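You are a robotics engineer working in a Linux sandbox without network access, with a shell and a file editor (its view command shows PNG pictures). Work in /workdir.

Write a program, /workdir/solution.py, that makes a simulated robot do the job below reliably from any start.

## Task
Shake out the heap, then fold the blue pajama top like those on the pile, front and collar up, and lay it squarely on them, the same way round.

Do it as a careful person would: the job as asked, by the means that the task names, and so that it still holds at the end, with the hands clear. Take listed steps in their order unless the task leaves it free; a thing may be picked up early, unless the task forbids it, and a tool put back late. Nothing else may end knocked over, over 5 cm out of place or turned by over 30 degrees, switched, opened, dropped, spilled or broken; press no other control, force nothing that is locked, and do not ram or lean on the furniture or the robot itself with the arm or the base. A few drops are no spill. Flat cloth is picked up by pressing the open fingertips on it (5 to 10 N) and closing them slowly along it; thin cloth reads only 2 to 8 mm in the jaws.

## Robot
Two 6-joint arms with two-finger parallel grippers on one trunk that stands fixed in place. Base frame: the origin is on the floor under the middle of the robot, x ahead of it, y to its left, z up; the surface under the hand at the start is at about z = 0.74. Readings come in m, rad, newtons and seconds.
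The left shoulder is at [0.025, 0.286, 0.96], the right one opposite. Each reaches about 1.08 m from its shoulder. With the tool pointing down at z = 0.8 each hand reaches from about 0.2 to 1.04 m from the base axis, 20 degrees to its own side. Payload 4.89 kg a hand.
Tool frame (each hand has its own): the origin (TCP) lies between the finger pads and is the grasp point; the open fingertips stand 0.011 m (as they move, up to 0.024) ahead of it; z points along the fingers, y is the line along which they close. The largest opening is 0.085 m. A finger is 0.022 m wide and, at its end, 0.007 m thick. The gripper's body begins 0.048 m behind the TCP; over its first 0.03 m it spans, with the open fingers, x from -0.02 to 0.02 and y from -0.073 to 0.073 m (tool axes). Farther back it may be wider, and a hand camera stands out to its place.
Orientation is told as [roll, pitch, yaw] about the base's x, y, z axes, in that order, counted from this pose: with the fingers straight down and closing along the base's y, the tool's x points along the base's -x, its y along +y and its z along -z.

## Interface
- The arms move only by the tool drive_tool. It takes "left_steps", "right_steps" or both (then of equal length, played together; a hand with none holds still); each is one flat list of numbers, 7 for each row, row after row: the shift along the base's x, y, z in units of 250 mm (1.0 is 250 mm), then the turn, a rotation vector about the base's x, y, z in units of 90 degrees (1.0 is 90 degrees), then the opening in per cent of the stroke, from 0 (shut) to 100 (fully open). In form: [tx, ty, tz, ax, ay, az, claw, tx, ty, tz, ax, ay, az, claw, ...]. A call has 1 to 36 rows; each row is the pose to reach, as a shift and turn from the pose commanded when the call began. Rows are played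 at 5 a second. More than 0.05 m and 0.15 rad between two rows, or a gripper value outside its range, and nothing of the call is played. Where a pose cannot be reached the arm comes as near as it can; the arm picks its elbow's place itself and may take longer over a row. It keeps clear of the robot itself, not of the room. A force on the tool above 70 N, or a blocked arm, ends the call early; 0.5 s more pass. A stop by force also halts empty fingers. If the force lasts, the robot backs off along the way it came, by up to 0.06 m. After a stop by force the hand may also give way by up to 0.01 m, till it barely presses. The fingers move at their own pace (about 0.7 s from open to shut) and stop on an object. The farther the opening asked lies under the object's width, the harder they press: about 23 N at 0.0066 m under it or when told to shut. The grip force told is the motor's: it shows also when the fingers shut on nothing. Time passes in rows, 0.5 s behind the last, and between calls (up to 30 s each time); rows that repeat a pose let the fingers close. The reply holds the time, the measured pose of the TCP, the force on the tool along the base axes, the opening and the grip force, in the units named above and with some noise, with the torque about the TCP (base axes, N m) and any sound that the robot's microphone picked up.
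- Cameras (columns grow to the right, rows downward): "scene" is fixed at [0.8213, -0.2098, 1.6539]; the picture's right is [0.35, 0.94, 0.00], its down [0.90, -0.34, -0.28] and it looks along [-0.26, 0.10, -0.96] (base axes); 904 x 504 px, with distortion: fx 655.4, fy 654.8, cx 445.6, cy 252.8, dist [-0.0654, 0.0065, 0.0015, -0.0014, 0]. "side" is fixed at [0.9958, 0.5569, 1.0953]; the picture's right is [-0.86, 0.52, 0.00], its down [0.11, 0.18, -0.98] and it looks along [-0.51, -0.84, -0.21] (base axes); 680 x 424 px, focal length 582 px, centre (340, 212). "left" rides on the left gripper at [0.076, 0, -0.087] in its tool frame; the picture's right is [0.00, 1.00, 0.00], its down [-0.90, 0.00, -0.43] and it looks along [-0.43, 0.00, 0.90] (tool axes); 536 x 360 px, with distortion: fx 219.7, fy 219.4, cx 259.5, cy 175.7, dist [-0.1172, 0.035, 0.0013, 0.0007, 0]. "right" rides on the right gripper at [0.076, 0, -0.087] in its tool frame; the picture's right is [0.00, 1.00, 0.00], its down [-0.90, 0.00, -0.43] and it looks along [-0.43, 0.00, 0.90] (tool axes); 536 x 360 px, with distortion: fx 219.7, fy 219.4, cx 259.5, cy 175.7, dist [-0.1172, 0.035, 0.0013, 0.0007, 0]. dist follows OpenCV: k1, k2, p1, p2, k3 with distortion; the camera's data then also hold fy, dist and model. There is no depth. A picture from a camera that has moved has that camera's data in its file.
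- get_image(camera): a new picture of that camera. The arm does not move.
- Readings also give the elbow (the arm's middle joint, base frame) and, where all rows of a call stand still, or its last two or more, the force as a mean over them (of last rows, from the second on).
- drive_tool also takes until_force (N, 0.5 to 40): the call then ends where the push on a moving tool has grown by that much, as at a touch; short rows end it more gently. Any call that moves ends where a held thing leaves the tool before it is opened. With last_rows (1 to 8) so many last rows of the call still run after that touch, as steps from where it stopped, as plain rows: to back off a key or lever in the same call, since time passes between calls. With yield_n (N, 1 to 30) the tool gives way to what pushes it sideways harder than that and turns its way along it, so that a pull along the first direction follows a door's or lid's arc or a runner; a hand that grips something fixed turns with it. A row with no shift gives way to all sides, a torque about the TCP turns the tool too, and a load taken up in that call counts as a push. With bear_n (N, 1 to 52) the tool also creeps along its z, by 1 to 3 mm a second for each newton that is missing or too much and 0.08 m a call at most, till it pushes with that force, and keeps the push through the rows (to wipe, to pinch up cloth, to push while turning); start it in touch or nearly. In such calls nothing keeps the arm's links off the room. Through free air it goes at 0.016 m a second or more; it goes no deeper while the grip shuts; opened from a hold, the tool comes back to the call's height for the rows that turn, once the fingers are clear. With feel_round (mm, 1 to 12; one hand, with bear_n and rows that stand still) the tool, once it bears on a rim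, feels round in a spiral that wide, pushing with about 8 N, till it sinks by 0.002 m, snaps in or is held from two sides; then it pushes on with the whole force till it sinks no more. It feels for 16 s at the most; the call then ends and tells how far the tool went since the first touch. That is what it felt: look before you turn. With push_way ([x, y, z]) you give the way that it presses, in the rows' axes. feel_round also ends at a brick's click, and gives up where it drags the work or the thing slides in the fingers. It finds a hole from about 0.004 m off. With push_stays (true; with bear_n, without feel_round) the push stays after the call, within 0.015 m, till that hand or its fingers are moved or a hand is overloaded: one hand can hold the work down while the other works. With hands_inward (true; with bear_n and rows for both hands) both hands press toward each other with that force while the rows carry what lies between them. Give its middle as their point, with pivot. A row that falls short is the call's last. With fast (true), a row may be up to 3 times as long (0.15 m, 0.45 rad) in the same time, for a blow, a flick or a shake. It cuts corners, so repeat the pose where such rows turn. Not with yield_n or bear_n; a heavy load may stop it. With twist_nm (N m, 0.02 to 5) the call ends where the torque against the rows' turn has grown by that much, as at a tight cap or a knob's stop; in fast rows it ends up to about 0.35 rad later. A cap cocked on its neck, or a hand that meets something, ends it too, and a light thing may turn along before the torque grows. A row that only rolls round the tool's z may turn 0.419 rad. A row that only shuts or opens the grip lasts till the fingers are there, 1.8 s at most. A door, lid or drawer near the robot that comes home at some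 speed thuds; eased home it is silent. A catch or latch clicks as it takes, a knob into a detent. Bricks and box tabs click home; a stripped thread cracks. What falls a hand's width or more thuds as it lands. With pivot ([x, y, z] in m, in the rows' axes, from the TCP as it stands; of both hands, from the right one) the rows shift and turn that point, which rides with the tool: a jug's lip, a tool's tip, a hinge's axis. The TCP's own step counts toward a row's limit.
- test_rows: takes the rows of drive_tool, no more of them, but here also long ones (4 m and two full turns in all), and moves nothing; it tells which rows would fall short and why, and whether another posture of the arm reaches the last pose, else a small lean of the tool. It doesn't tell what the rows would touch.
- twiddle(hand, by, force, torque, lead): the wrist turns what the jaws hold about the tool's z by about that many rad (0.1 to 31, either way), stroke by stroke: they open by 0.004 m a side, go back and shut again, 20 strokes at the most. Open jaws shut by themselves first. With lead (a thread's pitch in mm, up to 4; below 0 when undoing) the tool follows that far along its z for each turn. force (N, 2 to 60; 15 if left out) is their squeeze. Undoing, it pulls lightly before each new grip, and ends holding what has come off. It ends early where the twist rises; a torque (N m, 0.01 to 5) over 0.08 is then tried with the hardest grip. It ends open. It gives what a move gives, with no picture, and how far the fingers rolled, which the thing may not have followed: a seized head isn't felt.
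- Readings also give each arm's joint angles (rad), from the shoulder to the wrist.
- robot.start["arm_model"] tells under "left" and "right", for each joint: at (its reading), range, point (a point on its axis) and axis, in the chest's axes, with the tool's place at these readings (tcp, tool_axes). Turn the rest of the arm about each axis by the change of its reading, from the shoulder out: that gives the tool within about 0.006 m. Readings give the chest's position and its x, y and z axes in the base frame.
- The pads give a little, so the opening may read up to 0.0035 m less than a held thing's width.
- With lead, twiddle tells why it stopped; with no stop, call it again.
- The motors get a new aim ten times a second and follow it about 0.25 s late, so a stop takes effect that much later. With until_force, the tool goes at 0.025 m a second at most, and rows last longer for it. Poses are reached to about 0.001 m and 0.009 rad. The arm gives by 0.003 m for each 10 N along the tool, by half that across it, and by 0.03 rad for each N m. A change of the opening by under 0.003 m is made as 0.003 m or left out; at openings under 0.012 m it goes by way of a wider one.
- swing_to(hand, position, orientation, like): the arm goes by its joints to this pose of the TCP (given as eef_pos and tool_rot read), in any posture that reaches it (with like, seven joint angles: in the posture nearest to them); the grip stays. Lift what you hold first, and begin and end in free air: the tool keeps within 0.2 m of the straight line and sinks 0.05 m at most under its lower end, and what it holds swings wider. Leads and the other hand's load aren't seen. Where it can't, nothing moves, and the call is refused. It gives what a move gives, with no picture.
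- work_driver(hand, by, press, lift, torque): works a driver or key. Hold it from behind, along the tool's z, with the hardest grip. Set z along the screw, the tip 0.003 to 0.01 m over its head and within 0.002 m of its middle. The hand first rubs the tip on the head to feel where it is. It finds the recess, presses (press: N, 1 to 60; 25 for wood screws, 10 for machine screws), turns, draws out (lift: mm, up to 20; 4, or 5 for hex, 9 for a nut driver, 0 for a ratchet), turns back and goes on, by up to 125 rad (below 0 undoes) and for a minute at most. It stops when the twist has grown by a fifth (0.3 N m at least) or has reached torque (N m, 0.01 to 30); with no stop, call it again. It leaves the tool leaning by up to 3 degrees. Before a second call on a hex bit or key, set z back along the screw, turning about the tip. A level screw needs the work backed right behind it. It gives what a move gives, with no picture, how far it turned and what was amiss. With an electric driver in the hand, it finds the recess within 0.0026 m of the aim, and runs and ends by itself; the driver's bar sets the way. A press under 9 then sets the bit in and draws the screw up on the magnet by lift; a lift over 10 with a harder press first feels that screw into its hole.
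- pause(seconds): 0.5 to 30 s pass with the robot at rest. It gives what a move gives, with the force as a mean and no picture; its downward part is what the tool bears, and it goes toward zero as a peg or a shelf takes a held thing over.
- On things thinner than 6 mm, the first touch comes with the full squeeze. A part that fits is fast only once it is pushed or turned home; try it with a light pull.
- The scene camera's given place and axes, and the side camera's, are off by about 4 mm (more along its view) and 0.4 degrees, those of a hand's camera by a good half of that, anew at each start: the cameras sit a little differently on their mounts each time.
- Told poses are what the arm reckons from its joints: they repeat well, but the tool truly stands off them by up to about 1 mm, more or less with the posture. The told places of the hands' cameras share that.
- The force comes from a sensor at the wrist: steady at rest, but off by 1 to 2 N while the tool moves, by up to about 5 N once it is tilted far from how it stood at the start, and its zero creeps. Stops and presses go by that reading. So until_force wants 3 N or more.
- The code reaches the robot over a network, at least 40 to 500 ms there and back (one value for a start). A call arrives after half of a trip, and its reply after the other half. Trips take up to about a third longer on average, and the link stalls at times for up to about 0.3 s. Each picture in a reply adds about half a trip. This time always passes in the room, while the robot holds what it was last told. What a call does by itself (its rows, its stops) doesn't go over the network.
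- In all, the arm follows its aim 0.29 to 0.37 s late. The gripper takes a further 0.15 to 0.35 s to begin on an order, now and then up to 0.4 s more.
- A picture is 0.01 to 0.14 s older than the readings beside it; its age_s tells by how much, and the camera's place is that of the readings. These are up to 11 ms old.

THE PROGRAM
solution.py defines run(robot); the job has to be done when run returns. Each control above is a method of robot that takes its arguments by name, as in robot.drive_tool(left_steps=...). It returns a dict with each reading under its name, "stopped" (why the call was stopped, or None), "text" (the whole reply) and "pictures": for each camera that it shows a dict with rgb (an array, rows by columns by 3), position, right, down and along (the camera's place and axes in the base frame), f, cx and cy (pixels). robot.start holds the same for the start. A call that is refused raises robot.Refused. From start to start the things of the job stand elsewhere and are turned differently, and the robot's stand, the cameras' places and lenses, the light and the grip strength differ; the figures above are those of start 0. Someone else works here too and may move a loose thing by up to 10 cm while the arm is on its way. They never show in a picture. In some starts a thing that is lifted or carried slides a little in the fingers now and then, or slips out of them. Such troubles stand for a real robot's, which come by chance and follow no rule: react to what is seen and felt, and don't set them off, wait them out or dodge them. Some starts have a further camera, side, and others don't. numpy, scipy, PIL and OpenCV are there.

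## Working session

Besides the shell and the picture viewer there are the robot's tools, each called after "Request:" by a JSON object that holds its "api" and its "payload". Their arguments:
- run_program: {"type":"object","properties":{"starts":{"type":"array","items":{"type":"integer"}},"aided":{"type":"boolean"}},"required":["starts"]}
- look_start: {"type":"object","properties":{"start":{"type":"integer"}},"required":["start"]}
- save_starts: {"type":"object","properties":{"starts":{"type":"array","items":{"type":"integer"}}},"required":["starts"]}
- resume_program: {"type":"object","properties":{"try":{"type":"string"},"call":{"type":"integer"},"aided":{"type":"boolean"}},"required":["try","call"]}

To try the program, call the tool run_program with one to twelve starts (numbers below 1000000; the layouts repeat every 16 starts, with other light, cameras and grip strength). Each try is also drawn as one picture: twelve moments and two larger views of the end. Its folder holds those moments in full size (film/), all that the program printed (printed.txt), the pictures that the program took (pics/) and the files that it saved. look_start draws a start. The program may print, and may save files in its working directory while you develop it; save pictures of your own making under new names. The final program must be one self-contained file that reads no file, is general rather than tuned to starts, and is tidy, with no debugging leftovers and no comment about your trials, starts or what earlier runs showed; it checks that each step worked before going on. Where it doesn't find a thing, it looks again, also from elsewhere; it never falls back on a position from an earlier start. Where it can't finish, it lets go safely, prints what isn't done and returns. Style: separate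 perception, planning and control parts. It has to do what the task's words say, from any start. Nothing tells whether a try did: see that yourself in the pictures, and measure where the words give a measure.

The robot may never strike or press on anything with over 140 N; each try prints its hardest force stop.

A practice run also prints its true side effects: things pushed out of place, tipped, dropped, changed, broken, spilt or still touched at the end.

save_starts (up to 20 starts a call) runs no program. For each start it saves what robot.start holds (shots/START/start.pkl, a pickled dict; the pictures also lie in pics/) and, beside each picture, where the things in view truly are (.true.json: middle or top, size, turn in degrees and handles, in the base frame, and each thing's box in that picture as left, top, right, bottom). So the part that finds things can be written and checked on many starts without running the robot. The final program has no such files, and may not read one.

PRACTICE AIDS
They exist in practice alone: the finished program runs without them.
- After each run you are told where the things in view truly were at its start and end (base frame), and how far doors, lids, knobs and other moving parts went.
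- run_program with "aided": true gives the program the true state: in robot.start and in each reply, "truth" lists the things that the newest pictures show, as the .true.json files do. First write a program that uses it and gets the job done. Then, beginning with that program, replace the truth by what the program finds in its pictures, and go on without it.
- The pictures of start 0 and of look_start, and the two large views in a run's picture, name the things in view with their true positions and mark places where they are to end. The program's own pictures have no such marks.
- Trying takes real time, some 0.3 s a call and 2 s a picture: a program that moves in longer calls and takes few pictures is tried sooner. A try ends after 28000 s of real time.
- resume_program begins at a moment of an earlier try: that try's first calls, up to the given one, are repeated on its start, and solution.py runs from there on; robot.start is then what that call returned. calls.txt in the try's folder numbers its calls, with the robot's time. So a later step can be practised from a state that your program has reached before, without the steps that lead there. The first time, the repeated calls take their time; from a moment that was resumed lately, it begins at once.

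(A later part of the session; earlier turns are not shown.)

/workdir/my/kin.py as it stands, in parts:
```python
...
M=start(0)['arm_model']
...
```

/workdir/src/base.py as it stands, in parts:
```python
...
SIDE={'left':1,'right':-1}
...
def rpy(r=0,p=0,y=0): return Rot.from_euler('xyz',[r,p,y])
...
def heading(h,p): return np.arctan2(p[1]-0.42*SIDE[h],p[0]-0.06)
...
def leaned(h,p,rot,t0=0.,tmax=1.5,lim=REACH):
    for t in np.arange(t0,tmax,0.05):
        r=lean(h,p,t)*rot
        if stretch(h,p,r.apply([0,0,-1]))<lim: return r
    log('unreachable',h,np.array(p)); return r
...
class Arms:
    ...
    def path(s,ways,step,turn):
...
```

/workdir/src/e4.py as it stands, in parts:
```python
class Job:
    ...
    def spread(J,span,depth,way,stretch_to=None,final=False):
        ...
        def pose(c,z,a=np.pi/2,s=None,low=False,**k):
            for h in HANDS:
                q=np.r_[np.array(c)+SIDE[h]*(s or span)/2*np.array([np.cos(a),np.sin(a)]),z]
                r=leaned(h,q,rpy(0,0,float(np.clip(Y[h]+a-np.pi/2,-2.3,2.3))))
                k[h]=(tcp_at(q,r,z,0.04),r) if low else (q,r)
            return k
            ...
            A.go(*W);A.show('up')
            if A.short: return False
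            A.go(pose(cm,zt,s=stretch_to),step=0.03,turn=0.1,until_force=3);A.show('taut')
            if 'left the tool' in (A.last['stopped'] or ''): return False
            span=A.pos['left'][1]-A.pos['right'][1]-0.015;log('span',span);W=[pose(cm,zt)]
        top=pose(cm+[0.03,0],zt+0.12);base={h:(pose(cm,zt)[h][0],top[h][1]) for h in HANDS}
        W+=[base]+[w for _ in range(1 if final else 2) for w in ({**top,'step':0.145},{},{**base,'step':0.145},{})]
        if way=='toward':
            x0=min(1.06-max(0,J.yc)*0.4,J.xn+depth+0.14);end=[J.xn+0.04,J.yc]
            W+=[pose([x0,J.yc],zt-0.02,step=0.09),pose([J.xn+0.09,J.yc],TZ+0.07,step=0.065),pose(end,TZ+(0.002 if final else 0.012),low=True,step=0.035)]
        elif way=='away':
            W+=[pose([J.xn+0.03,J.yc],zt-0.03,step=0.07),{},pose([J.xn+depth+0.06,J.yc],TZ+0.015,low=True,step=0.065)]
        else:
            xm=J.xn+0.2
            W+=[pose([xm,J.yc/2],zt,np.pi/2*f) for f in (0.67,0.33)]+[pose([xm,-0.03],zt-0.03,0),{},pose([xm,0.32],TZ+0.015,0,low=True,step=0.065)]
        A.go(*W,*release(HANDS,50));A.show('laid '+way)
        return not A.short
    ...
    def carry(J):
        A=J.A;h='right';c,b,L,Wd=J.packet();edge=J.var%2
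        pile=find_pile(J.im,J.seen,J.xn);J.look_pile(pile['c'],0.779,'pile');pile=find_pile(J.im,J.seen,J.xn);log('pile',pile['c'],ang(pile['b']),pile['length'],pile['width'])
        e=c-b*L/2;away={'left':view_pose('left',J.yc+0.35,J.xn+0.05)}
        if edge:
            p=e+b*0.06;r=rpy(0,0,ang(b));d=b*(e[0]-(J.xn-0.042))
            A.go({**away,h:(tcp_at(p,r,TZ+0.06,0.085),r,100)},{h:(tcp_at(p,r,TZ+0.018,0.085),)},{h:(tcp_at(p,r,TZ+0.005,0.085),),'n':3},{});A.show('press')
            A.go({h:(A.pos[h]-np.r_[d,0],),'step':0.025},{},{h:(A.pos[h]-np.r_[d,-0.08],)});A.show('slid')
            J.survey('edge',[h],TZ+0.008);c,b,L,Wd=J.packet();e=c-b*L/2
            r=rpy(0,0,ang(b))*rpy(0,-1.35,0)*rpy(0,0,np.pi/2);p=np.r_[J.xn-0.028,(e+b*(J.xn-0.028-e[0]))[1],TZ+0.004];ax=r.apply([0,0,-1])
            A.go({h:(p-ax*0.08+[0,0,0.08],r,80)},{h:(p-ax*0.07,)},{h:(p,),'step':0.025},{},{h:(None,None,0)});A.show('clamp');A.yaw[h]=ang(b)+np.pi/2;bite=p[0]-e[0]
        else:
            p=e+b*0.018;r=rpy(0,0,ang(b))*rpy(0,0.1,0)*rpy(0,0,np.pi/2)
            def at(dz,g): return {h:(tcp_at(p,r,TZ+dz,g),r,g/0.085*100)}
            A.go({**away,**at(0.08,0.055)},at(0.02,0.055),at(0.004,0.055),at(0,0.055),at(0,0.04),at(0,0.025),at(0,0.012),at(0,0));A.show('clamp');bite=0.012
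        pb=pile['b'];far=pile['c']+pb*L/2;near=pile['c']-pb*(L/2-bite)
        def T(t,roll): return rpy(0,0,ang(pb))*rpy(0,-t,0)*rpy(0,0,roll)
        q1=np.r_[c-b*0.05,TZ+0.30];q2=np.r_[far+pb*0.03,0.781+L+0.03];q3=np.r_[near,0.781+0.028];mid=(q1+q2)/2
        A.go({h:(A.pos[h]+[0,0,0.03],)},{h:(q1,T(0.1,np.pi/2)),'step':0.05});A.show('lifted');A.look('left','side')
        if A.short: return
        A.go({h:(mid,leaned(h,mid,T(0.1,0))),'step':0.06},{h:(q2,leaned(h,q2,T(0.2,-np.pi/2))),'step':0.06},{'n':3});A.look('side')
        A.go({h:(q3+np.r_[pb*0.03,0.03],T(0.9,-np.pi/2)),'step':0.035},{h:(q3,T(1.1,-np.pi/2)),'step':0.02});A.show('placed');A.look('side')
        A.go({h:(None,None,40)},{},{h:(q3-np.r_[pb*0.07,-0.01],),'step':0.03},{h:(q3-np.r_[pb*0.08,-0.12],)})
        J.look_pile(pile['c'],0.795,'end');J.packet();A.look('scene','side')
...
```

```bash
cd /workdir; cat /tmp/t.py; cat my/fake.py; cat my/kin.py | head -70; cat my/vs.py; cat my/sheet.py
```

```text
import sys,os
sys.path.insert(0,'/workdir/my');sys.path.insert(0,'/workdir');os.makedirs('/tmp/fk',exist_ok=True);os.chdir('/tmp/fk');os.system('rm -f *')
import fake,solution as S,util,glob,numpy as np,cv2,time
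def world(f,polys):
    p=dict(position=np.array([0.8,0,3.]),right=np.array([0,1.,0]),down=np.array([1.,0,0]),along=np.array([0,0,-1.]),f=1130.,cx=600,cy=300)
    im=np.full((600,1200,3),(200,188,158),np.uint8);im[:160]=(100,90,80)
    def fill(P,c): cv2.fillPoly(im,[util.project(p,np.c_[P,np.full(len(P),.745)]).astype(np.int32)],c)
    fill(np.array([[.65,-.6],[.89,-.6],[.89,-.4],[.65,-.4]]),(190,120,125))
    for P in polys: fill(P,(60,75,125))
    p['rgb']=im;f.world=p
for n in [1,4,6]:
    f=fake.Fake(n);J=S.Job(f);J.var=n;J.setup();print('==',n,J.xn,J.yl,J.yc)
    L=J.hang();print('hang',f.t);J.spread(0.4,0.4,'toward',0.53);print('spread',f.t)
    flat=S.OUTLINE[:,::-1]+[J.xn+0.26,J.yc];world(f,[flat]);J.survey('x');B=S.body_frame(J.m);print(B['O'],B['b'],B['length'],B['width']);cn=S.corners(J.m);J.polys=();J.marks=[]
    Sl=[S.snap(cn,flat[i]) for i in(3,12)];H=[S.snap(cn,flat[i]) for i in(0,15)]
    for w in['aside','away']: print(w,J.by_tips(Sl,0.35,w),f.t);J.survey('x')
    print('hem',J.by_hem(H,np.array([1,0.])),f.t);J.survey('x')
    for s in(1,-1): print('side',J.fold_side(B,s),f.t);J.survey('x')
    world(f,[np.array([[0,-.1],[.46,-.1],[.46,.1],[0,.1]])+B['O']]);J.survey('x');print('half',J.fold_half(B),f.t)
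    world(f,[np.array([[.05,-.1],[.29,-.1],[.29,.1],[.05,.1]])+B['O']]);J.survey('x');J.carry();print('carry',f.t)
    rot=S.OUTLINE+[J.xn+0.2,0.22];world(f,[rot]);J.survey('x');cn=S.corners(J.m);print('hem rot',J.by_hem([S.snap(cn,rot[i]) for i in(0,15)],np.array([0,1.])),f.t)
    J.hemlaid=False;world(f,[flat]);J.survey('x');J.open_up();print('loop',f.t,time.process_time())
# dry run: kinematic robot with still pictures, to catch crashes and bad rows before a slow run
import sys,pickle,numpy as np,os,time
sys.path.insert(0,'/workdir/my')
from scipy.spatial.transform import Rotation as Rot
import kin,util,cv2
class Refused(Exception): pass
class Fake:
    Refused=Refused
    def __init__(s,n):
        s.start=util.start(n);s.t=0
        s.p={h:np.array(s.start[h+'_eef_pos']) for h in('left','right')};s.r={h:Rot.from_euler('xyz',s.start[h+'_tool_rot']) for h in s.p};s.g={h:100 for h in s.p}
        s.q={h:None for h in s.p};s.world=s.start['pictures']['scene']
    def reply(s):
        d={'stopped':None,'text':'','time':s.t,'pictures':{}}
        for h in s.p:
            d[h+'_eef_pos']=s.p[h].round(4).tolist();d[h+'_tool_rot']=s.r[h].as_euler('xyz').tolist();d[h+'_wrist_force']=[0,0,0];d[h+'_finger_gap']=max(0.004,s.g[h]*0.00085);d[h+'_finger_force']=20*(s.g[h]<1)
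        return d
    def drive_tool(s,left_steps=None,right_steps=None,fast=False,**k):
        for h,st in(('left',left_steps),('right',right_steps)):
            if st is None: continue
            a=np.array(st).reshape(-1,7);assert 1<=len(a)<=36
            p0,r0=s.p[h],s.r[h]
            for i,row in enumerate(a):
                p=p0+row[:3]*.25;r=Rot.from_rotvec(row[3:6]*np.pi/2)*r0
                m=3 if fast else 1
                assert np.linalg.norm(p-s.p[h])<=0.05*m+1e-6 and (r*s.r[h].inv()).magnitude()<=0.15*m+1e-6,(h,i)
                assert 0<=row[6]<=100
                q,e=kin.ik(h,p,r,s.q[h],it=20)
                if e>2e-3: print('IK short',h,p.round(3),r.as_euler('xyz').round(2),q.round(2),round(e,3))
                elif s.q[h] is not None and np.abs(q-s.q[h]).max()>0.7: print('IK jump',h,p.round(3),s.q[h].round(2),q.round(2))
                s.q[h]=q;s.p[h],s.r[h],s.g[h]=p,r,row[6]
        s.t+=len(a)*.2+.7
        return s.reply()
    def get_image(s,camera):
        d=s.reply();p=dict(s.start['pictures'][camera]);s.t+=.3
        if camera in s.p:
            R=s.r[camera].as_matrix()@kin.DOWN
            p['position']=s.p[camera]+R@[.076,0,-.087];p['right']=R@[0,1,0];p['down']=R@[-.902,0,-.432];p['along']=R@[-.432,0,.902];p['dist']=np.zeros(5)
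            v,u=np.mgrid[:360,:536];D=((u-p['cx'])/p['f'])[...,None]*p['right']+((v-p['cy'])/p['fy'])[...,None]*p['down']+p['along']
            W=p['position']+D*((0.745-p['position'][2])/np.minimum(D[...,2],-1e-3))[...,None]
            uv=np.nan_to_num(util.project(s.world,W),nan=-9).astype(np.float32);p['rgb']=cv2.remap(s.world['rgb'],uv[...,0],uv[...,1],cv2.INTER_LINEAR,borderMode=cv2.BORDER_REPLICATE)
        d['pictures']={camera:p};return d
if __name__=='__main__':
    os.makedirs('/tmp/fk',exist_ok=True);os.chdir('/tmp/fk');os.system('rm -f *')
    sys.path.insert(0,'/workdir');import solution
    for n in sys.argv[1:]:
        f=Fake(int(n));t=time.process_time()
        try: solution.run(f)
        except solution.Lost as e: print('Lost',e)
        print(n,'sim',f.t,'cpu',time.process_time()-t)
import numpy as np
from scipy.spatial.transform import Rotation as Rot
from util import start
M=start(0)['arm_model']
DOWN=np.diag([-1.,1.,-1.])
J=[0,1,3,4,5,6]
def fk(h,q,full=False):
    m=M[h];R=np.eye(3);t=np.zeros(3);pts=[];axs=[]
    for j,a in zip(J,q):
        p=np.array(m['point'][j]);ax=np.array(m['axis'][j]);ax=ax/np.linalg.norm(ax)
        pts.append(R@p+t+[0,0,.96]);axs.append(R@ax)
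        r=Rot.from_rotvec(ax*(a-m['at'][j])).as_matrix()
        t=t+R@(p-r@p);R=R@r
    P=R@m['tcp']+t+[0,0,.96];A=R@np.array(m['tool_axes']).T
    return (P,A,np.array(pts),np.array(axs)) if full else (P,A)
def ik(h,P,rot,q0=None,it=40):
    m=M[h];q=np.array([m['at'][j] for j in J]) if q0 is None else np.array(q0,float)
    rg=np.array([m['range'][j] for j in J]);T=rot.as_matrix()@DOWN
    for i in range(it):
        p,A,pts,axs=fk(h,q,True)
        e=np.r_[P-p,0.3*Rot.from_matrix(T@A.T).as_rotvec()]
        if np.linalg.norm(e)<2e-4:break
        Jm=np.vstack([np.cross(axs,p-pts).T,0.3*axs.T])
        dq=Jm.T@np.linalg.solve(Jm@Jm.T+1e-4*np.eye(6),e)
        dq*=min(1,0.3/np.abs(dq).max())
        q=np.clip(q+dq,rg[:,0],rg[:,1])
    return q,np.linalg.norm(e)
def rpy(r=0,p=0,y=0): return Rot.from_euler('xyz',[r,p,y])
def track(h,poses,q=None,n=8):
    if q is None: q=np.array([M[h]['at'][j] for j in J])
    out=[]
    for P,r in poses:
        p,A=fk(h,q);r0=Rot.from_matrix(A@DOWN);rv=(r*r0.inv()).as_rotvec();w=0;dq=0
        for k in range(1,n+1):
            q1,e=ik(h,p+(np.array(P)-p)*k/n,Rot.from_rotvec(rv*k/n)*r0,q,it=15);w=max(w,e);dq=max(dq,np.abs(q1-q).max());q=q1
        out.append((q,e,w,dq))
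    return out
import sys,glob,os
from util import *
# vs.py runprefix starts(comma) [pattern] [scale] [cols]
pat=sys.argv[3] if len(sys.argv)>3 else 'v*'; sc=float(sys.argv[4]) if len(sys.argv)>4 else 0.6
rows=[]
for s in sys.argv[2].split(','):
    ims=[]
    for f in sorted(sum([glob.glob(f'/workdir/runs/{sys.argv[1]}_start{s}/{p}.png') for p in pat.split(',')],[])):
        im=cv2.imread(f)[:,:,::-1]
        if im.shape[1]==950: im=im[60:400,290:730]
        im=cv2.resize(im,None,fx=sc,fy=sc,interpolation=cv2.INTER_AREA if sc<1 else cv2.INTER_CUBIC)
        cv2.putText(im,s+' '+os.path.basename(f)[1:-4],(2,12),0,0.45,(255,255,255),1);ims.append(im)
    if ims: rows.append(ims)
if len(sys.argv)>5: out=tile(sum(rows,[]),int(sys.argv[5]))
else:
    n=max(map(len,rows)); out=tile(sum([r+[r[0]*0]*(n-len(r)) for r in rows],[]),n)
save('/workdir/my/m0.png',out);print(out.shape)
import sys,glob,os
from util import *
# sheet.py rundir [first last] [width] [cols]
d=sys.argv[1]; a=int(sys.argv[2]) if len(sys.argv)>2 else 1; b=int(sys.argv[3]) if len(sys.argv)>3 else 9999
W=int(sys.argv[4]) if len(sys.argv)>4 else 450; n=int(sys.argv[5]) if len(sys.argv)>5 else 4
cams=sys.argv[6].split(',') if len(sys.argv)>6 else None
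ims=[]
for f in sorted(glob.glob(f'/workdir/runs/{d}/pics/*.png')):
    k=os.path.basename(f)[:-4]
    if not a<=int(k.split('_')[0])<=b: continue
    if cams and k.split('_')[1] not in cams: continue
    p=load(f); im=p['rgb']
    if 'scene' in k: im=grid(top(p,0.45,1.2,-0.6,0.6,1.2/W),0.45,-0.6,1.2/W)
    else: im=cv2.resize(im,(W,int(W*im.shape[0]/im.shape[1])),interpolation=cv2.INTER_AREA)
    im=np.ascontiguousarray(im);cv2.putText(im,k,(30,30),0,0.6,(255,0,0),2);ims.append(im)
save('/workdir/my/m0.png',tile(ims,n))
```

View /workdir/start0/pics/000_scene.png

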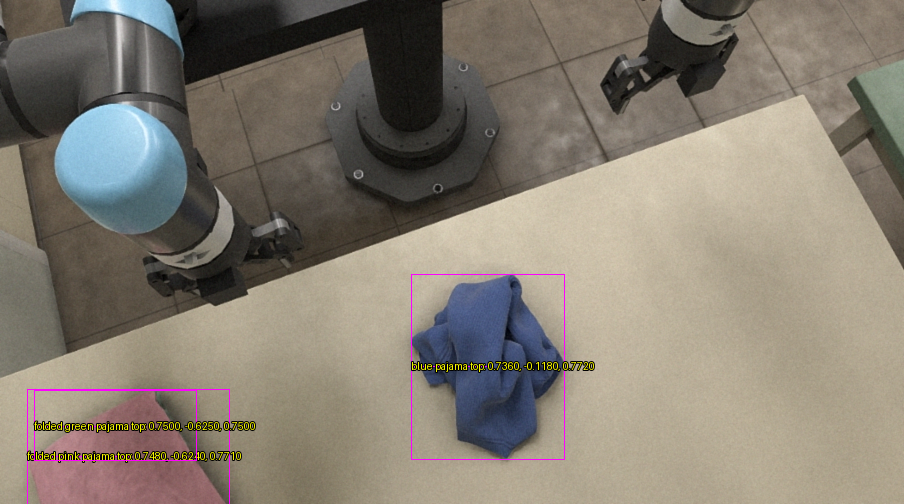

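```bash
cd /workdir; cat src/base.py src/vis.py src/model.py src/act.py src/e4.py > solution.py; time python3 /tmp/t.py 2>&1 | tail -80; grep -n unreach /tmp/fk/log.txt | head -30; python3 - <<'E'
import sys;sys.path.insert(0,'my')
import kin
for h in('left','right'): print(h,[kin.M[h]['range'][j] for j in kin.J])
E
```

```text
== 1 0.522 0.514 0.0
hang 22.6
spread 32.1
[ 0.55  -0.001] [1.0000000e+00 1.5905774e-16] 0.46399999999999997 0.33799999999999986
IK short right [0.47  0.189 0.903] [ 0.   0.  -2.3] [0.79 0.66 1.31 1.97 1.57 3.05] 0.012
IK short right [0.47  0.232 0.861] [ 0.   0.  -2.3] [0.84 0.78 1.2  1.99 1.57 3.05] 0.024
IK short right [0.47  0.276 0.82 ] [ 0.   0.  -2.3] [0.87 0.92 1.07 1.98 1.57 3.05] 0.035
IK short right [0.47  0.32  0.778] [ 0.   0.  -2.3] [0.91 1.06 0.89 1.95 1.57 3.05] 0.046
IK short right [0.47  0.32  0.778] [ 0.   0.  -2.3] [0.91 1.06 0.89 1.95 1.57 3.05] 0.046
IK short right [0.47  0.32  0.778] [ 0.   0.  -2.3] [0.91 1.06 0.89 1.95 1.57 3.05] 0.046
aside True 47.199999999999996
IK short right [0.47 0.32 0.87] [ 0.   0.  -2.3] [0.91 0.98 0.81 1.79 1.57 3.05] 0.046
away True 61.89999999999999
hem True 74.2
side True 82.49999999999999
side True 91.39999999999996
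half True 102.99999999999996
IK short right [ 0.462 -0.501  0.819] [ 1.1   0.   -1.57] [-1.13  1.32  2.85  4.76  0.63  0.8 ] 0.036
IK short right [ 0.457 -0.501  0.874] [ 1.1   0.   -1.57] [-1.16  1.01  2.86  4.64  0.61  0.76] 0.048
IK short right [ 0.452 -0.501  0.929] [ 1.1   0.   -1.57] [-1.19  0.21  2.86  3.85  0.59  0.72] 0.082
carry 133.19999999999996
hem rot True 146.09999999999997
loop 160.70000000000002 5.282317924
== 4 0.57 0.776 0.08400000000000007
hang 13.3
spread 22.4
[0.598 0.083] [1. 0.] 0.4640000000000001 0.33799999999999997
IK short right [0.518 0.232 0.861] [ 0.  -0.  -2.3] [0.79 0.85 1.08 1.93 1.57 3.05] 0.011
IK short right [0.518 0.276 0.82 ] [ 0.  -0.  -2.3] [0.83 0.98 0.94 1.92 1.57 3.05] 0.022
IK short right [0.518 0.32  0.778] [ 0.  -0.  -2.3] [0.86 1.14 0.74 1.88 1.57 3.05] 0.032
IK short right [0.518 0.32  0.778] [ 0.  -0.  -2.3] [0.86 1.14 0.74 1.88 1.57 3.05] 0.032
IK short right [0.518 0.32  0.778] [ 0.  -0.  -2.3] [0.86 1.14 0.74 1.88 1.57 3.05] 0.032
aside True 38.300000000000004
IK short right [0.518 0.32  0.87 ] [ 0.  -0.  -2.3] [0.86 1.06 0.65 1.71 1.57 3.05] 0.032
away True 53.4
hem True 65.3
side True 73.59999999999998
side True 82.69999999999996
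half True 94.09999999999995
carry 116.49999999999991
hem rot True 129.1999999999999
loop 293.8000000000002 14.036848674
== 6 0.576 0.3660000000000001 0.0
hang 23.000000000000004
spread 32.300000000000004
[ 0.604 -0.001] [1.0000000e+00 1.5905774e-16] 0.4640000000000001 0.33799999999999986
IK short right [0.524 0.232 0.861] [ 0.   0.  -2.3] [0.78 0.86 1.07 1.92 1.57 3.05] 0.009
IK short right [0.524 0.276 0.82 ] [ 0.   0.  -2.3] [0.82 0.99 0.92 1.91 1.57 3.05] 0.02
IK short right [0.524 0.32  0.778] [ 0.   0.  -2.3] [0.86 1.15 0.72 1.87 1.57 3.05] 0.031
IK short right [0.524 0.32  0.778] [ 0.   0.  -2.3] [0.86 1.15 0.72 1.87 1.57 3.05] 0.031
IK short right [0.524 0.32  0.778] [ 0.   0.  -2.3] [0.86 1.15 0.72 1.87 1.57 3.05] 0.031
aside True 47.8
IK short right [0.524 0.32  0.87 ] [ 0.   0.  -2.3] [0.86 1.08 0.62 1.7  1.57 3.05] 0.031
away True 62.69999999999999
hem True 74.59999999999998
side True 82.89999999999996
side True 91.79999999999994
half True 103.19999999999993
carry 125.39999999999989
hem rot True 137.8999999999999
loop 152.09999999999994 18.257893588
41:unreachable left [1.06, 0.127, 1.23]
42:unreachable right [1.06, -0.127, 1.23]
79:unreachable left [1.06, 0.133, 1.23]
80:unreachable right [1.06, -0.133, 1.23]
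89:unreachable left [1.06, 0.129, 1.23]
90:unreachable right [1.06, -0.129, 1.23]
115:unreachable left [1.022, -0.03, 1.11]
131:unreachable right [1.026, -0.044, 1.23]
164:unreachable right [1.026, -0.05, 1.23]
291:unreachable left [1.028, -0.03, 1.11]
307:unreachable left [1.06, 0.129, 1.23]
308:unreachable right [1.06, -0.129, 1.23]
341:unreachable left [1.06, 0.126, 1.23]
342:unreachable right [1.06, -0.126, 1.23]
351:unreachable left [1.06, 0.134, 1.23]
352:unreachable right [1.06, -0.134, 1.23]
left [[-2.96706, 2.96706], [-1.65806, 1.95477], [0.03491, 2.86234], [-1.15192, 4.76475], [-2.96706, 2.96706], [-3.05433, 3.05433]]
right [[-2.96706, 2.96706], [-1.65806, 1.95477], [0.03491, 2.86234], [-1.15192, 4.76475], [-2.96706, 2.96706], [-3.05433, 3.05433]]
real	0m16.214s
user	0m17.037s
sys	0m1.384s
```

```bash
cd /workdir; python3 - <<'E'
s=open('src/e4.py').read()
s=s.replace("r=leaned(h,q,rpy(0,0,float(np.clip(Y[h]+a-np.pi/2,-2.3,2.3))))","hd=heading(h,q)+0.2*SIDE[h];r=leaned(h,q,rpy(0,0,float(np.clip(Y[h]+a-np.pi/2,hd-2.5,hd+2.5))))")
s=s.replace("x0=min(1.06-max(0,J.yc)*0.4,J.xn+depth+0.14)","x0=min(1.02-max(0,J.yc)*0.4,J.xn+depth+0.14)")
s=s.replace("xm=J.xn+0.2\n","xm=J.xn+0.21\n")
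s=s.replace("{h:(q3-np.r_[pb*0.07,-0.01],),'step':0.03},{h:(q3-np.r_[pb*0.08,-0.12],)})","{h:(q3-np.r_[pb*0.04,-0.012],),'step':0.02},{h:(q3-np.r_[pb*0.05,-0.10],T(0.5,-np.pi/2))})")
open('src/e4.py','w').write(s)
E
cat src/base.py src/vis.py src/model.py src/act.py src/e4.py > solution.py; time python3 /tmp/t.py 2>&1 | tail -80; grep -n unreach /tmp/fk/log.txt | head -30
```

```text
== 1 0.522 0.514 0.0
hang 22.6
spread 31.900000000000002
[ 0.55  -0.001] [1.0000000e+00 1.5905774e-16] 0.46399999999999997 0.33799999999999986
aside True 46.99999999999999
away True 61.29999999999999
hem True 73.39999999999999
side True 81.69999999999997
side True 90.59999999999995
half True 102.19999999999995
IK jump right [ 0.485 -0.501  0.88 ] [-0.89  0.56  2.81  4.05  0.92  0.92] [-0.79  0.08  2.73  3.34  1.1   0.91]
carry 132.39999999999998
hem rot True 145.1
loop 159.50000000000003 5.042578856
== 4 0.57 0.776 0.08400000000000007
hang 13.3
spread 22.2
[0.598 0.083] [1. 0.] 0.4640000000000001 0.33799999999999997
aside True 38.1
away True 52.8
hem True 64.5
side True 72.79999999999998
side True 81.89999999999996
half True 93.29999999999995
carry 115.69999999999993
hem rot True 128.19999999999993
loop 292.80000000000024 18.29355587
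== 6 0.576 0.3660000000000001 0.0
hang 23.000000000000004
spread 32.1
[ 0.604 -0.001] [1.0000000e+00 1.5905774e-16] 0.4640000000000001 0.33799999999999986
IK short left [ 1.038 -0.03   1.11 ] [-1.29 -1.12  0.88] [0.27 1.47 0.03 2.93 1.41 0.41] 0.019
IK short left [ 1.038 -0.03   1.11 ] [-1.29 -1.12  0.88] [0.27 1.47 0.03 2.93 1.41 0.41] 0.019
aside True 47.599999999999994
away True 62.09999999999999
hem True 73.99999999999999
side True 82.29999999999997
side True 91.19999999999995
half True 102.59999999999994
carry 124.79999999999991
hem rot True 137.29999999999993
loop 151.49999999999997 24.849471251
109:unreachable left [1.032, -0.03, 1.11]
283:unreachable left [1.038, -0.03, 1.11]
real	0m22.940s
user	0m23.043s
sys	0m2.120s
```

```bash
cd /workdir; sed -i 's/xm=J.xn+0.21$/xm=min(J.xn+0.21,0.745)/' src/e4.py; cat src/base.py src/vis.py src/model.py src/act.py src/e4.py > solution.py; python3 /tmp/t.py 2>&1 | grep -c IK
```

```text
1
```

Request:
{"api": "run_program", "payload": {"starts": [0,1,2,3,4,5,6,7,8,9,10,11], "aided": true}}

```text
start 0: the program ran to its end; ended at 136 s after 66 calls; force stops 3, the hardest at 70 N; side effects: none; picture: runs/005_start0/film.png
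truly, at the start (base frame, m): blue pajama top middle [0.736, -0.118, 0.772], its own corners (two of the hem, then the upper outer ends) [[0.676, -0.141, 0.741], [0.747, -0.114, 0.741], [0.851, -0.151, 0.741], [0.727, -0.201, 0.741]], the middle of its top edge [0.832, -0.187, 0.743], 18% lying open; folded pink pajama top middle [0.748, -0.624, 0.771], turned -77.0 degrees; folded green pajama top middle [0.75, -0.625, 0.75], turned -80.0 degrees
truly, at the end (base frame, m): blue pajama top middle [0.642, -0.01, 0.748], its own corners (two of the hem, then the upper outer ends) [[0.648, 0.269, 0.744], [0.737, 0.207, 0.751], [0.775, -0.181, 0.744], [0.698, -0.078, 0.741]], the middle of its top edge [0.562, -0.228, 0.742], 51% lying open
not open

start 1: the program ran to its end; ended at 201 s after 62 calls; force stops 0; side effects: none; picture: runs/005_start1/film.png
truly, at the start (base frame, m): blue pajama top middle [0.737, -0.114, 0.772], its own corners (two of the hem, then the upper outer ends) [[0.674, -0.126, 0.741], [0.748, -0.113, 0.741], [0.843, -0.169, 0.741], [0.711, -0.194, 0.741]], the middle of its top edge [0.818, -0.201, 0.743], 18% lying open; folded pink pajama top middle [0.737, -0.596, 0.771], turned -72.0 degrees; folded green pajama top middle [0.74, -0.598, 0.75], turned -75.0 degrees
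truly, at the end (base frame, m): blue pajama top middle [0.741, -0.596, 0.802], its own corners (two of the hem, then the upper outer ends) [[0.832, -0.492, 0.784], [0.84, -0.599, 0.783], [0.886, -0.657, 0.764], [0.708, -0.584, 0.799]], the middle of its top edge [0.831, -0.54, 0.791], 24% lying open; folded pink pajama top middle [0.737, -0.596, 0.771], turned -72.0 degrees; folded green pajama top middle [0.74, -0.598, 0.75], turned -75.0 degrees

start 2: the program ran to its end; ended at 277 s after 74 calls; force stops 0; side effects: none; picture: runs/005_start2/film.png
truly, at the start (base frame, m): blue pajama top middle [0.738, -0.111, 0.772], its own corners (two of the hem, then the upper outer ends) [[0.674, -0.112, 0.741], [0.749, -0.111, 0.741], [0.834, -0.183, 0.741], [0.7, -0.186, 0.741]], the middle of its top edge [0.803, -0.21, 0.743], 18% lying open; folded pink pajama top middle [0.762, -0.584, 0.771], turned -118.0 degrees; folded green pajama top middle [0.757, -0.586, 0.75], turned -120.0 degrees
truly, at the end (base frame, m): blue pajama top middle [0.812, 0.006, 0.746], its own corners (two of the hem, then the upper outer ends) [[0.677, 0.164, 0.745], [0.669, -0.162, 0.742], [0.93, -0.263, 0.755], [0.943, 0.271, 0.744]], the middle of its top edge [0.848, 0.007, 0.746], 69% lying open
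not open

start 3: the program ran to its end; ended at 248 s after 74 calls; force stops 0; side effects: none; picture: runs/005_start3/film.png
truly, at the start (base frame, m): blue pajama top middle [0.74, -0.108, 0.772], its own corners (two of the hem, then the upper outer ends) [[0.677, -0.097, 0.741], [0.751, -0.111, 0.741], [0.821, -0.197, 0.741], [0.688, -0.174, 0.741]], the middle of its top edge [0.786, -0.218, 0.743], 18% lying open; folded pink pajama top middle [0.846, -0.528, 0.771], turned -79.0 degrees; folded green pajama top middle [0.848, -0.529, 0.75], turned -82.0 degrees
truly, at the end (base frame, m): blue pajama top middle [0.77, -0.065, 0.756], its own corners (two of the hem, then the upper outer ends) [[0.976, -0.04, 0.748], [0.957, -0.123, 0.742], [0.779, 0.028, 0.742], [0.731, -0.121, 0.744]], the middle of its top edge [0.559, -0.076, 0.762], 39% lying open

start 4: the program ran to its end; ended at 243 s after 75 calls; force stops 0; side effects: none; picture: runs/005_start4/film.png
truly, at the start (base frame, m): blue pajama top middle [0.808, 0.111, 0.772], its own corners (two of the hem, then the upper outer ends) [[0.846, 0.059, 0.741], [0.801, 0.12, 0.741], [0.81, 0.231, 0.741], [0.891, 0.123, 0.741]], the middle of its top edge [0.85, 0.222, 0.743], 18% lying open; folded pink pajama top middle [0.787, -0.29, 0.771], turned -81.0 degrees; folded green pajama top middle [0.79, -0.292, 0.75], turned -84.0 degrees
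truly, at the end (base frame, m): blue pajama top middle [0.67, 0.147, 0.752], its own corners (two of the hem, then the upper outer ends) [[0.616, -0.051, 0.749], [0.65, -0.078, 0.742], [0.573, 0.188, 0.772], [0.606, 0.239, 0.763]], the middle of its top edge [0.73, 0.343, 0.759], 46% lying open
not open

start 5: the program crashed; ended at 261 s after 79 calls; force stops 0; side effects: none; picture: runs/005_start5/film.png
truly, at the start (base frame, m): blue pajama top middle [0.76, -0.125, 0.77], its own corners (two of the hem, then the upper outer ends) [[0.797, -0.196, 0.742], [0.788, -0.113, 0.745], [0.831, -0.076, 0.741], [0.731, -0.225, 0.741]], the middle of its top edge [0.712, -0.035, 0.749], 17% lying open; folded pink pajama top middle [0.844, -0.563, 0.771], turned -95.0 degrees; folded green pajama top middle [0.841, -0.575, 0.75], turned -97.0 degrees
truly, at the end (base frame, m): blue pajama top middle [0.584, 0.009, 0.756], its own corners (two of the hem, then the upper outer ends) [[0.677, 0.025, 0.76], [0.698, 0.028, 0.744], [0.612, -0.009, 0.745], [0.619, -0.004, 0.745]], the middle of its top edge [0.696, 0.016, 0.742], 23% lying open; folded pink pajama top middle [0.839, -0.562, 0.771], turned -94.0 degrees; folded green pajama top middle [0.837, -0.575, 0.75], turned -97.0 degrees
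Traceback (most recent call last):
  File "solution.py", line 537, in run
    J.carry()
    ~~~~~~~^^
  File "solution.py", line 530, in carry
    J.look_pile(pile['c'],0.795,'end');J.packet();A.look('scene','side')
                                       ~~~~~~~~^^
  File "solution.py", line 502, in packet
    b=np.array([np.cos(a),np.sin(a)]);b*=np.sign(b[0]);log('packet',np.array(c),ang(b),'len',w,'width',l,'fill',len(J.P)*RES**2/w/l)
                                                                                                                ~~~~~~~~~~~~~~~^~
ZeroDivisionError: float division by zero

start 6: the program ran to its end; ended at 296 s after 102 calls; force stops 0; side effects: none; picture: runs/005_start6/film.png
truly, at the start (base frame, m): blue pajama top middle [0.788, -0.279, 0.772], its own corners (two of the hem, then the upper outer ends) [[0.751, -0.331, 0.741], [0.795, -0.27, 0.741], [0.902, -0.242, 0.741], [0.826, -0.353, 0.741]], the middle of its top edge [0.907, -0.283, 0.743], 18% lying open; folded pink pajama top middle [0.798, -0.608, 0.771], turned -84.0 degrees; folded green pajama top middle [0.8, -0.612, 0.75], turned -86.0 degrees
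truly, at the end (base frame, m): blue pajama top middle [0.628, -0.084, 0.757], its own corners (two of the hem, then the upper outer ends) [[0.728, 0.035, 0.751], [0.73, -0.163, 0.742], [0.6, -0.214, 0.741], [0.634, -0.068, 0.76]], the middle of its top edge [0.658, -0.078, 0.748], 27% lying open; folded pink pajama top middle [0.793, -0.608, 0.771], turned -84.0 degrees; folded green pajama top middle [0.796, -0.612, 0.75], turned -86.0 degrees

start 7: the program ran to its end; ended at 110 s after 66 calls; force stops 0; side effects: none; picture: runs/005_start7/film.png
truly, at the start (base frame, m): blue pajama top middle [0.736, -0.025, 0.772], its own corners (two of the hem, then the upper outer ends) [[0.69, -0.069, 0.741], [0.745, -0.018, 0.741], [0.856, -0.013, 0.741], [0.759, -0.106, 0.741]], the middle of its top edge [0.852, -0.053, 0.743], 18% lying open; folded pink pajama top middle [0.848, -0.479, 0.771], turned -93.0 degrees; folded green pajama top middle [0.845, -0.491, 0.75], turned -96.0 degrees
truly, at the end (base frame, m): blue pajama top middle [0.662, 0.0, 0.75], its own corners (two of the hem, then the upper outer ends) [[0.734, 0.249, 0.742], [0.686, 0.233, 0.749], [0.785, -0.128, 0.742], [0.666, -0.085, 0.741]], the middle of its top edge [0.589, -0.23, 0.742], 50% lying open
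not open

start 8: the program ran to its end; ended at 282 s after 88 calls; force stops 0; side effects: none; picture: runs/005_start8/film.png
truly, at the start (base frame, m): blue pajama top middle [0.801, 0.035, 0.77], its own corners (two of the hem, then the upper outer ends) [[0.777, 0.112, 0.742], [0.771, 0.029, 0.745], [0.722, -0.001, 0.741], [0.847, 0.13, 0.741]], the middle of its top edge [0.833, -0.061, 0.749], 17% lying open; folded pink pajama top middle [0.894, -0.389, 0.771], turned -79.0 degrees; folded green pajama top middle [0.896, -0.391, 0.75], turned -82.0 degrees
truly, at the end (base frame, m): blue pajama top middle [0.906, -0.38, 0.799], its own corners (two of the hem, then the upper outer ends) [[0.96, -0.364, 0.791], [0.997, -0.425, 0.802], [0.992, -0.441, 0.787], [0.993, -0.277, 0.752]], the middle of its top edge [0.994, -0.402, 0.784], 27% lying open; folded pink pajama top middle [0.892, -0.39, 0.771], turned -79.0 degrees; folded green pajama top middle [0.895, -0.391, 0.75], turned -82.0 degrees

start 9: the program ran to its end; ended at 304 s after 78 calls; force stops 0; side effects: none; picture: runs/005_start9/film.png
truly, at the start (base frame, m): blue pajama top middle [0.766, -0.104, 0.772], its own corners (two of the hem, then the upper outer ends) [[0.774, -0.041, 0.741], [0.764, -0.116, 0.741], [0.681, -0.19, 0.741], [0.697, -0.056, 0.741]], the middle of its top edge [0.659, -0.156, 0.743], 18% lying open; folded pink pajama top middle [0.797, -0.601, 0.771], turned -109.0 degrees; folded green pajama top middle [0.792, -0.607, 0.75], turned -112.0 degrees
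truly, at the end (base frame, m): blue pajama top middle [0.763, -0.011, 0.747], its own corners (two of the hem, then the upper outer ends) [[0.552, -0.148, 0.748], [0.791, -0.127, 0.742], [1.058, -0.01, 0.745], [0.551, 0.137, 0.741]], the middle of its top edge [0.836, 0.167, 0.742], 77% lying open
not open

start 10: the program crashed; ended at 289 s after 92 calls; force stops 0; side effects: none; picture: runs/005_start10/film.png
truly, at the start (base frame, m): blue pajama top middle [0.748, -0.119, 0.77], its own corners (two of the hem, then the upper outer ends) [[0.678, -0.08, 0.742], [0.731, -0.144, 0.745], [0.716, -0.199, 0.741], [0.716, -0.019, 0.741]], the middle of its top edge [0.838, -0.166, 0.749], 18% lying open; folded pink pajama top middle [0.786, -0.621, 0.771], turned -88.0 degrees
truly, at the end (base frame, m): blue pajama top middle [0.578, 0.008, 0.755], its own corners (two of the hem, then the upper outer ends) [[0.712, -0.031, 0.751], [0.609, 0.038, 0.774], [0.548, 0.109, 0.744], [0.572, -0.003, 0.749]], the middle of its top edge [0.71, -0.013, 0.742], 23% lying open; folded pink pajama top middle [0.784, -0.621, 0.771], turned -88.0 degrees; folded green pajama top middle [0.782, -0.629, 0.75], turned -91.0 degrees
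Traceback (most recent call last):
  File "solution.py", line 537, in run
    J.carry()
    ~~~~~~~^^
  File "solution.py", line 530, in carry
    J.look_pile(pile['c'],0.795,'end');J.packet();A.look('scene','side')
                                       ~~~~~~~~^^
  File "solution.py", line 502, in packet
    b=np.array([np.cos(a),np.sin(a)]);b*=np.sign(b[0]);log('packet',np.array(c),ang(b),'len',w,'width',l,'fill',len(J.P)*RES**2/w/l)
                                                                                                                ~~~~~~~~~~~~~~~^~
ZeroDivisionError: float division by zero

start 11: the program ran to its end; ended at 230 s after 82 calls; force stops 0; side effects: none; picture: runs/005_start11/film.png
truly, at the start (base frame, m): blue pajama top middle [0.756, -0.139, 0.772], its own corners (two of the hem, then the upper outer ends) [[0.791, -0.193, 0.741], [0.751, -0.13, 0.741], [0.767, -0.02, 0.741], [0.84, -0.132, 0.741]], the middle of its top edge [0.806, -0.031, 0.743], 18% lying open; folded pink pajama top middle [0.789, -0.543, 0.771], turned -97.0 degrees; folded green pajama top middle [0.786, -0.557, 0.75], turned -99.0 degrees
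truly, at the end (base frame, m): blue pajama top middle [0.798, -0.543, 0.8], its own corners (two of the hem, then the upper outer ends) [[0.93, -0.518, 0.781], [0.867, -0.62, 0.812], [0.816, -0.521, 0.811], [0.908, -0.47, 0.783]], the middle of its top edge [0.885, -0.626, 0.792], 26% lying open; folded pink pajama top middle [0.789, -0.543, 0.771], turned -97.0 degrees; folded green pajama top middle [0.786, -0.557, 0.75], turned -99.0 degrees
```

```bash
cd /workdir/my; python3 vs.py 005 1,8,11 'v*' 0.55 8
```

```text
(1122, 1936, 3)
```

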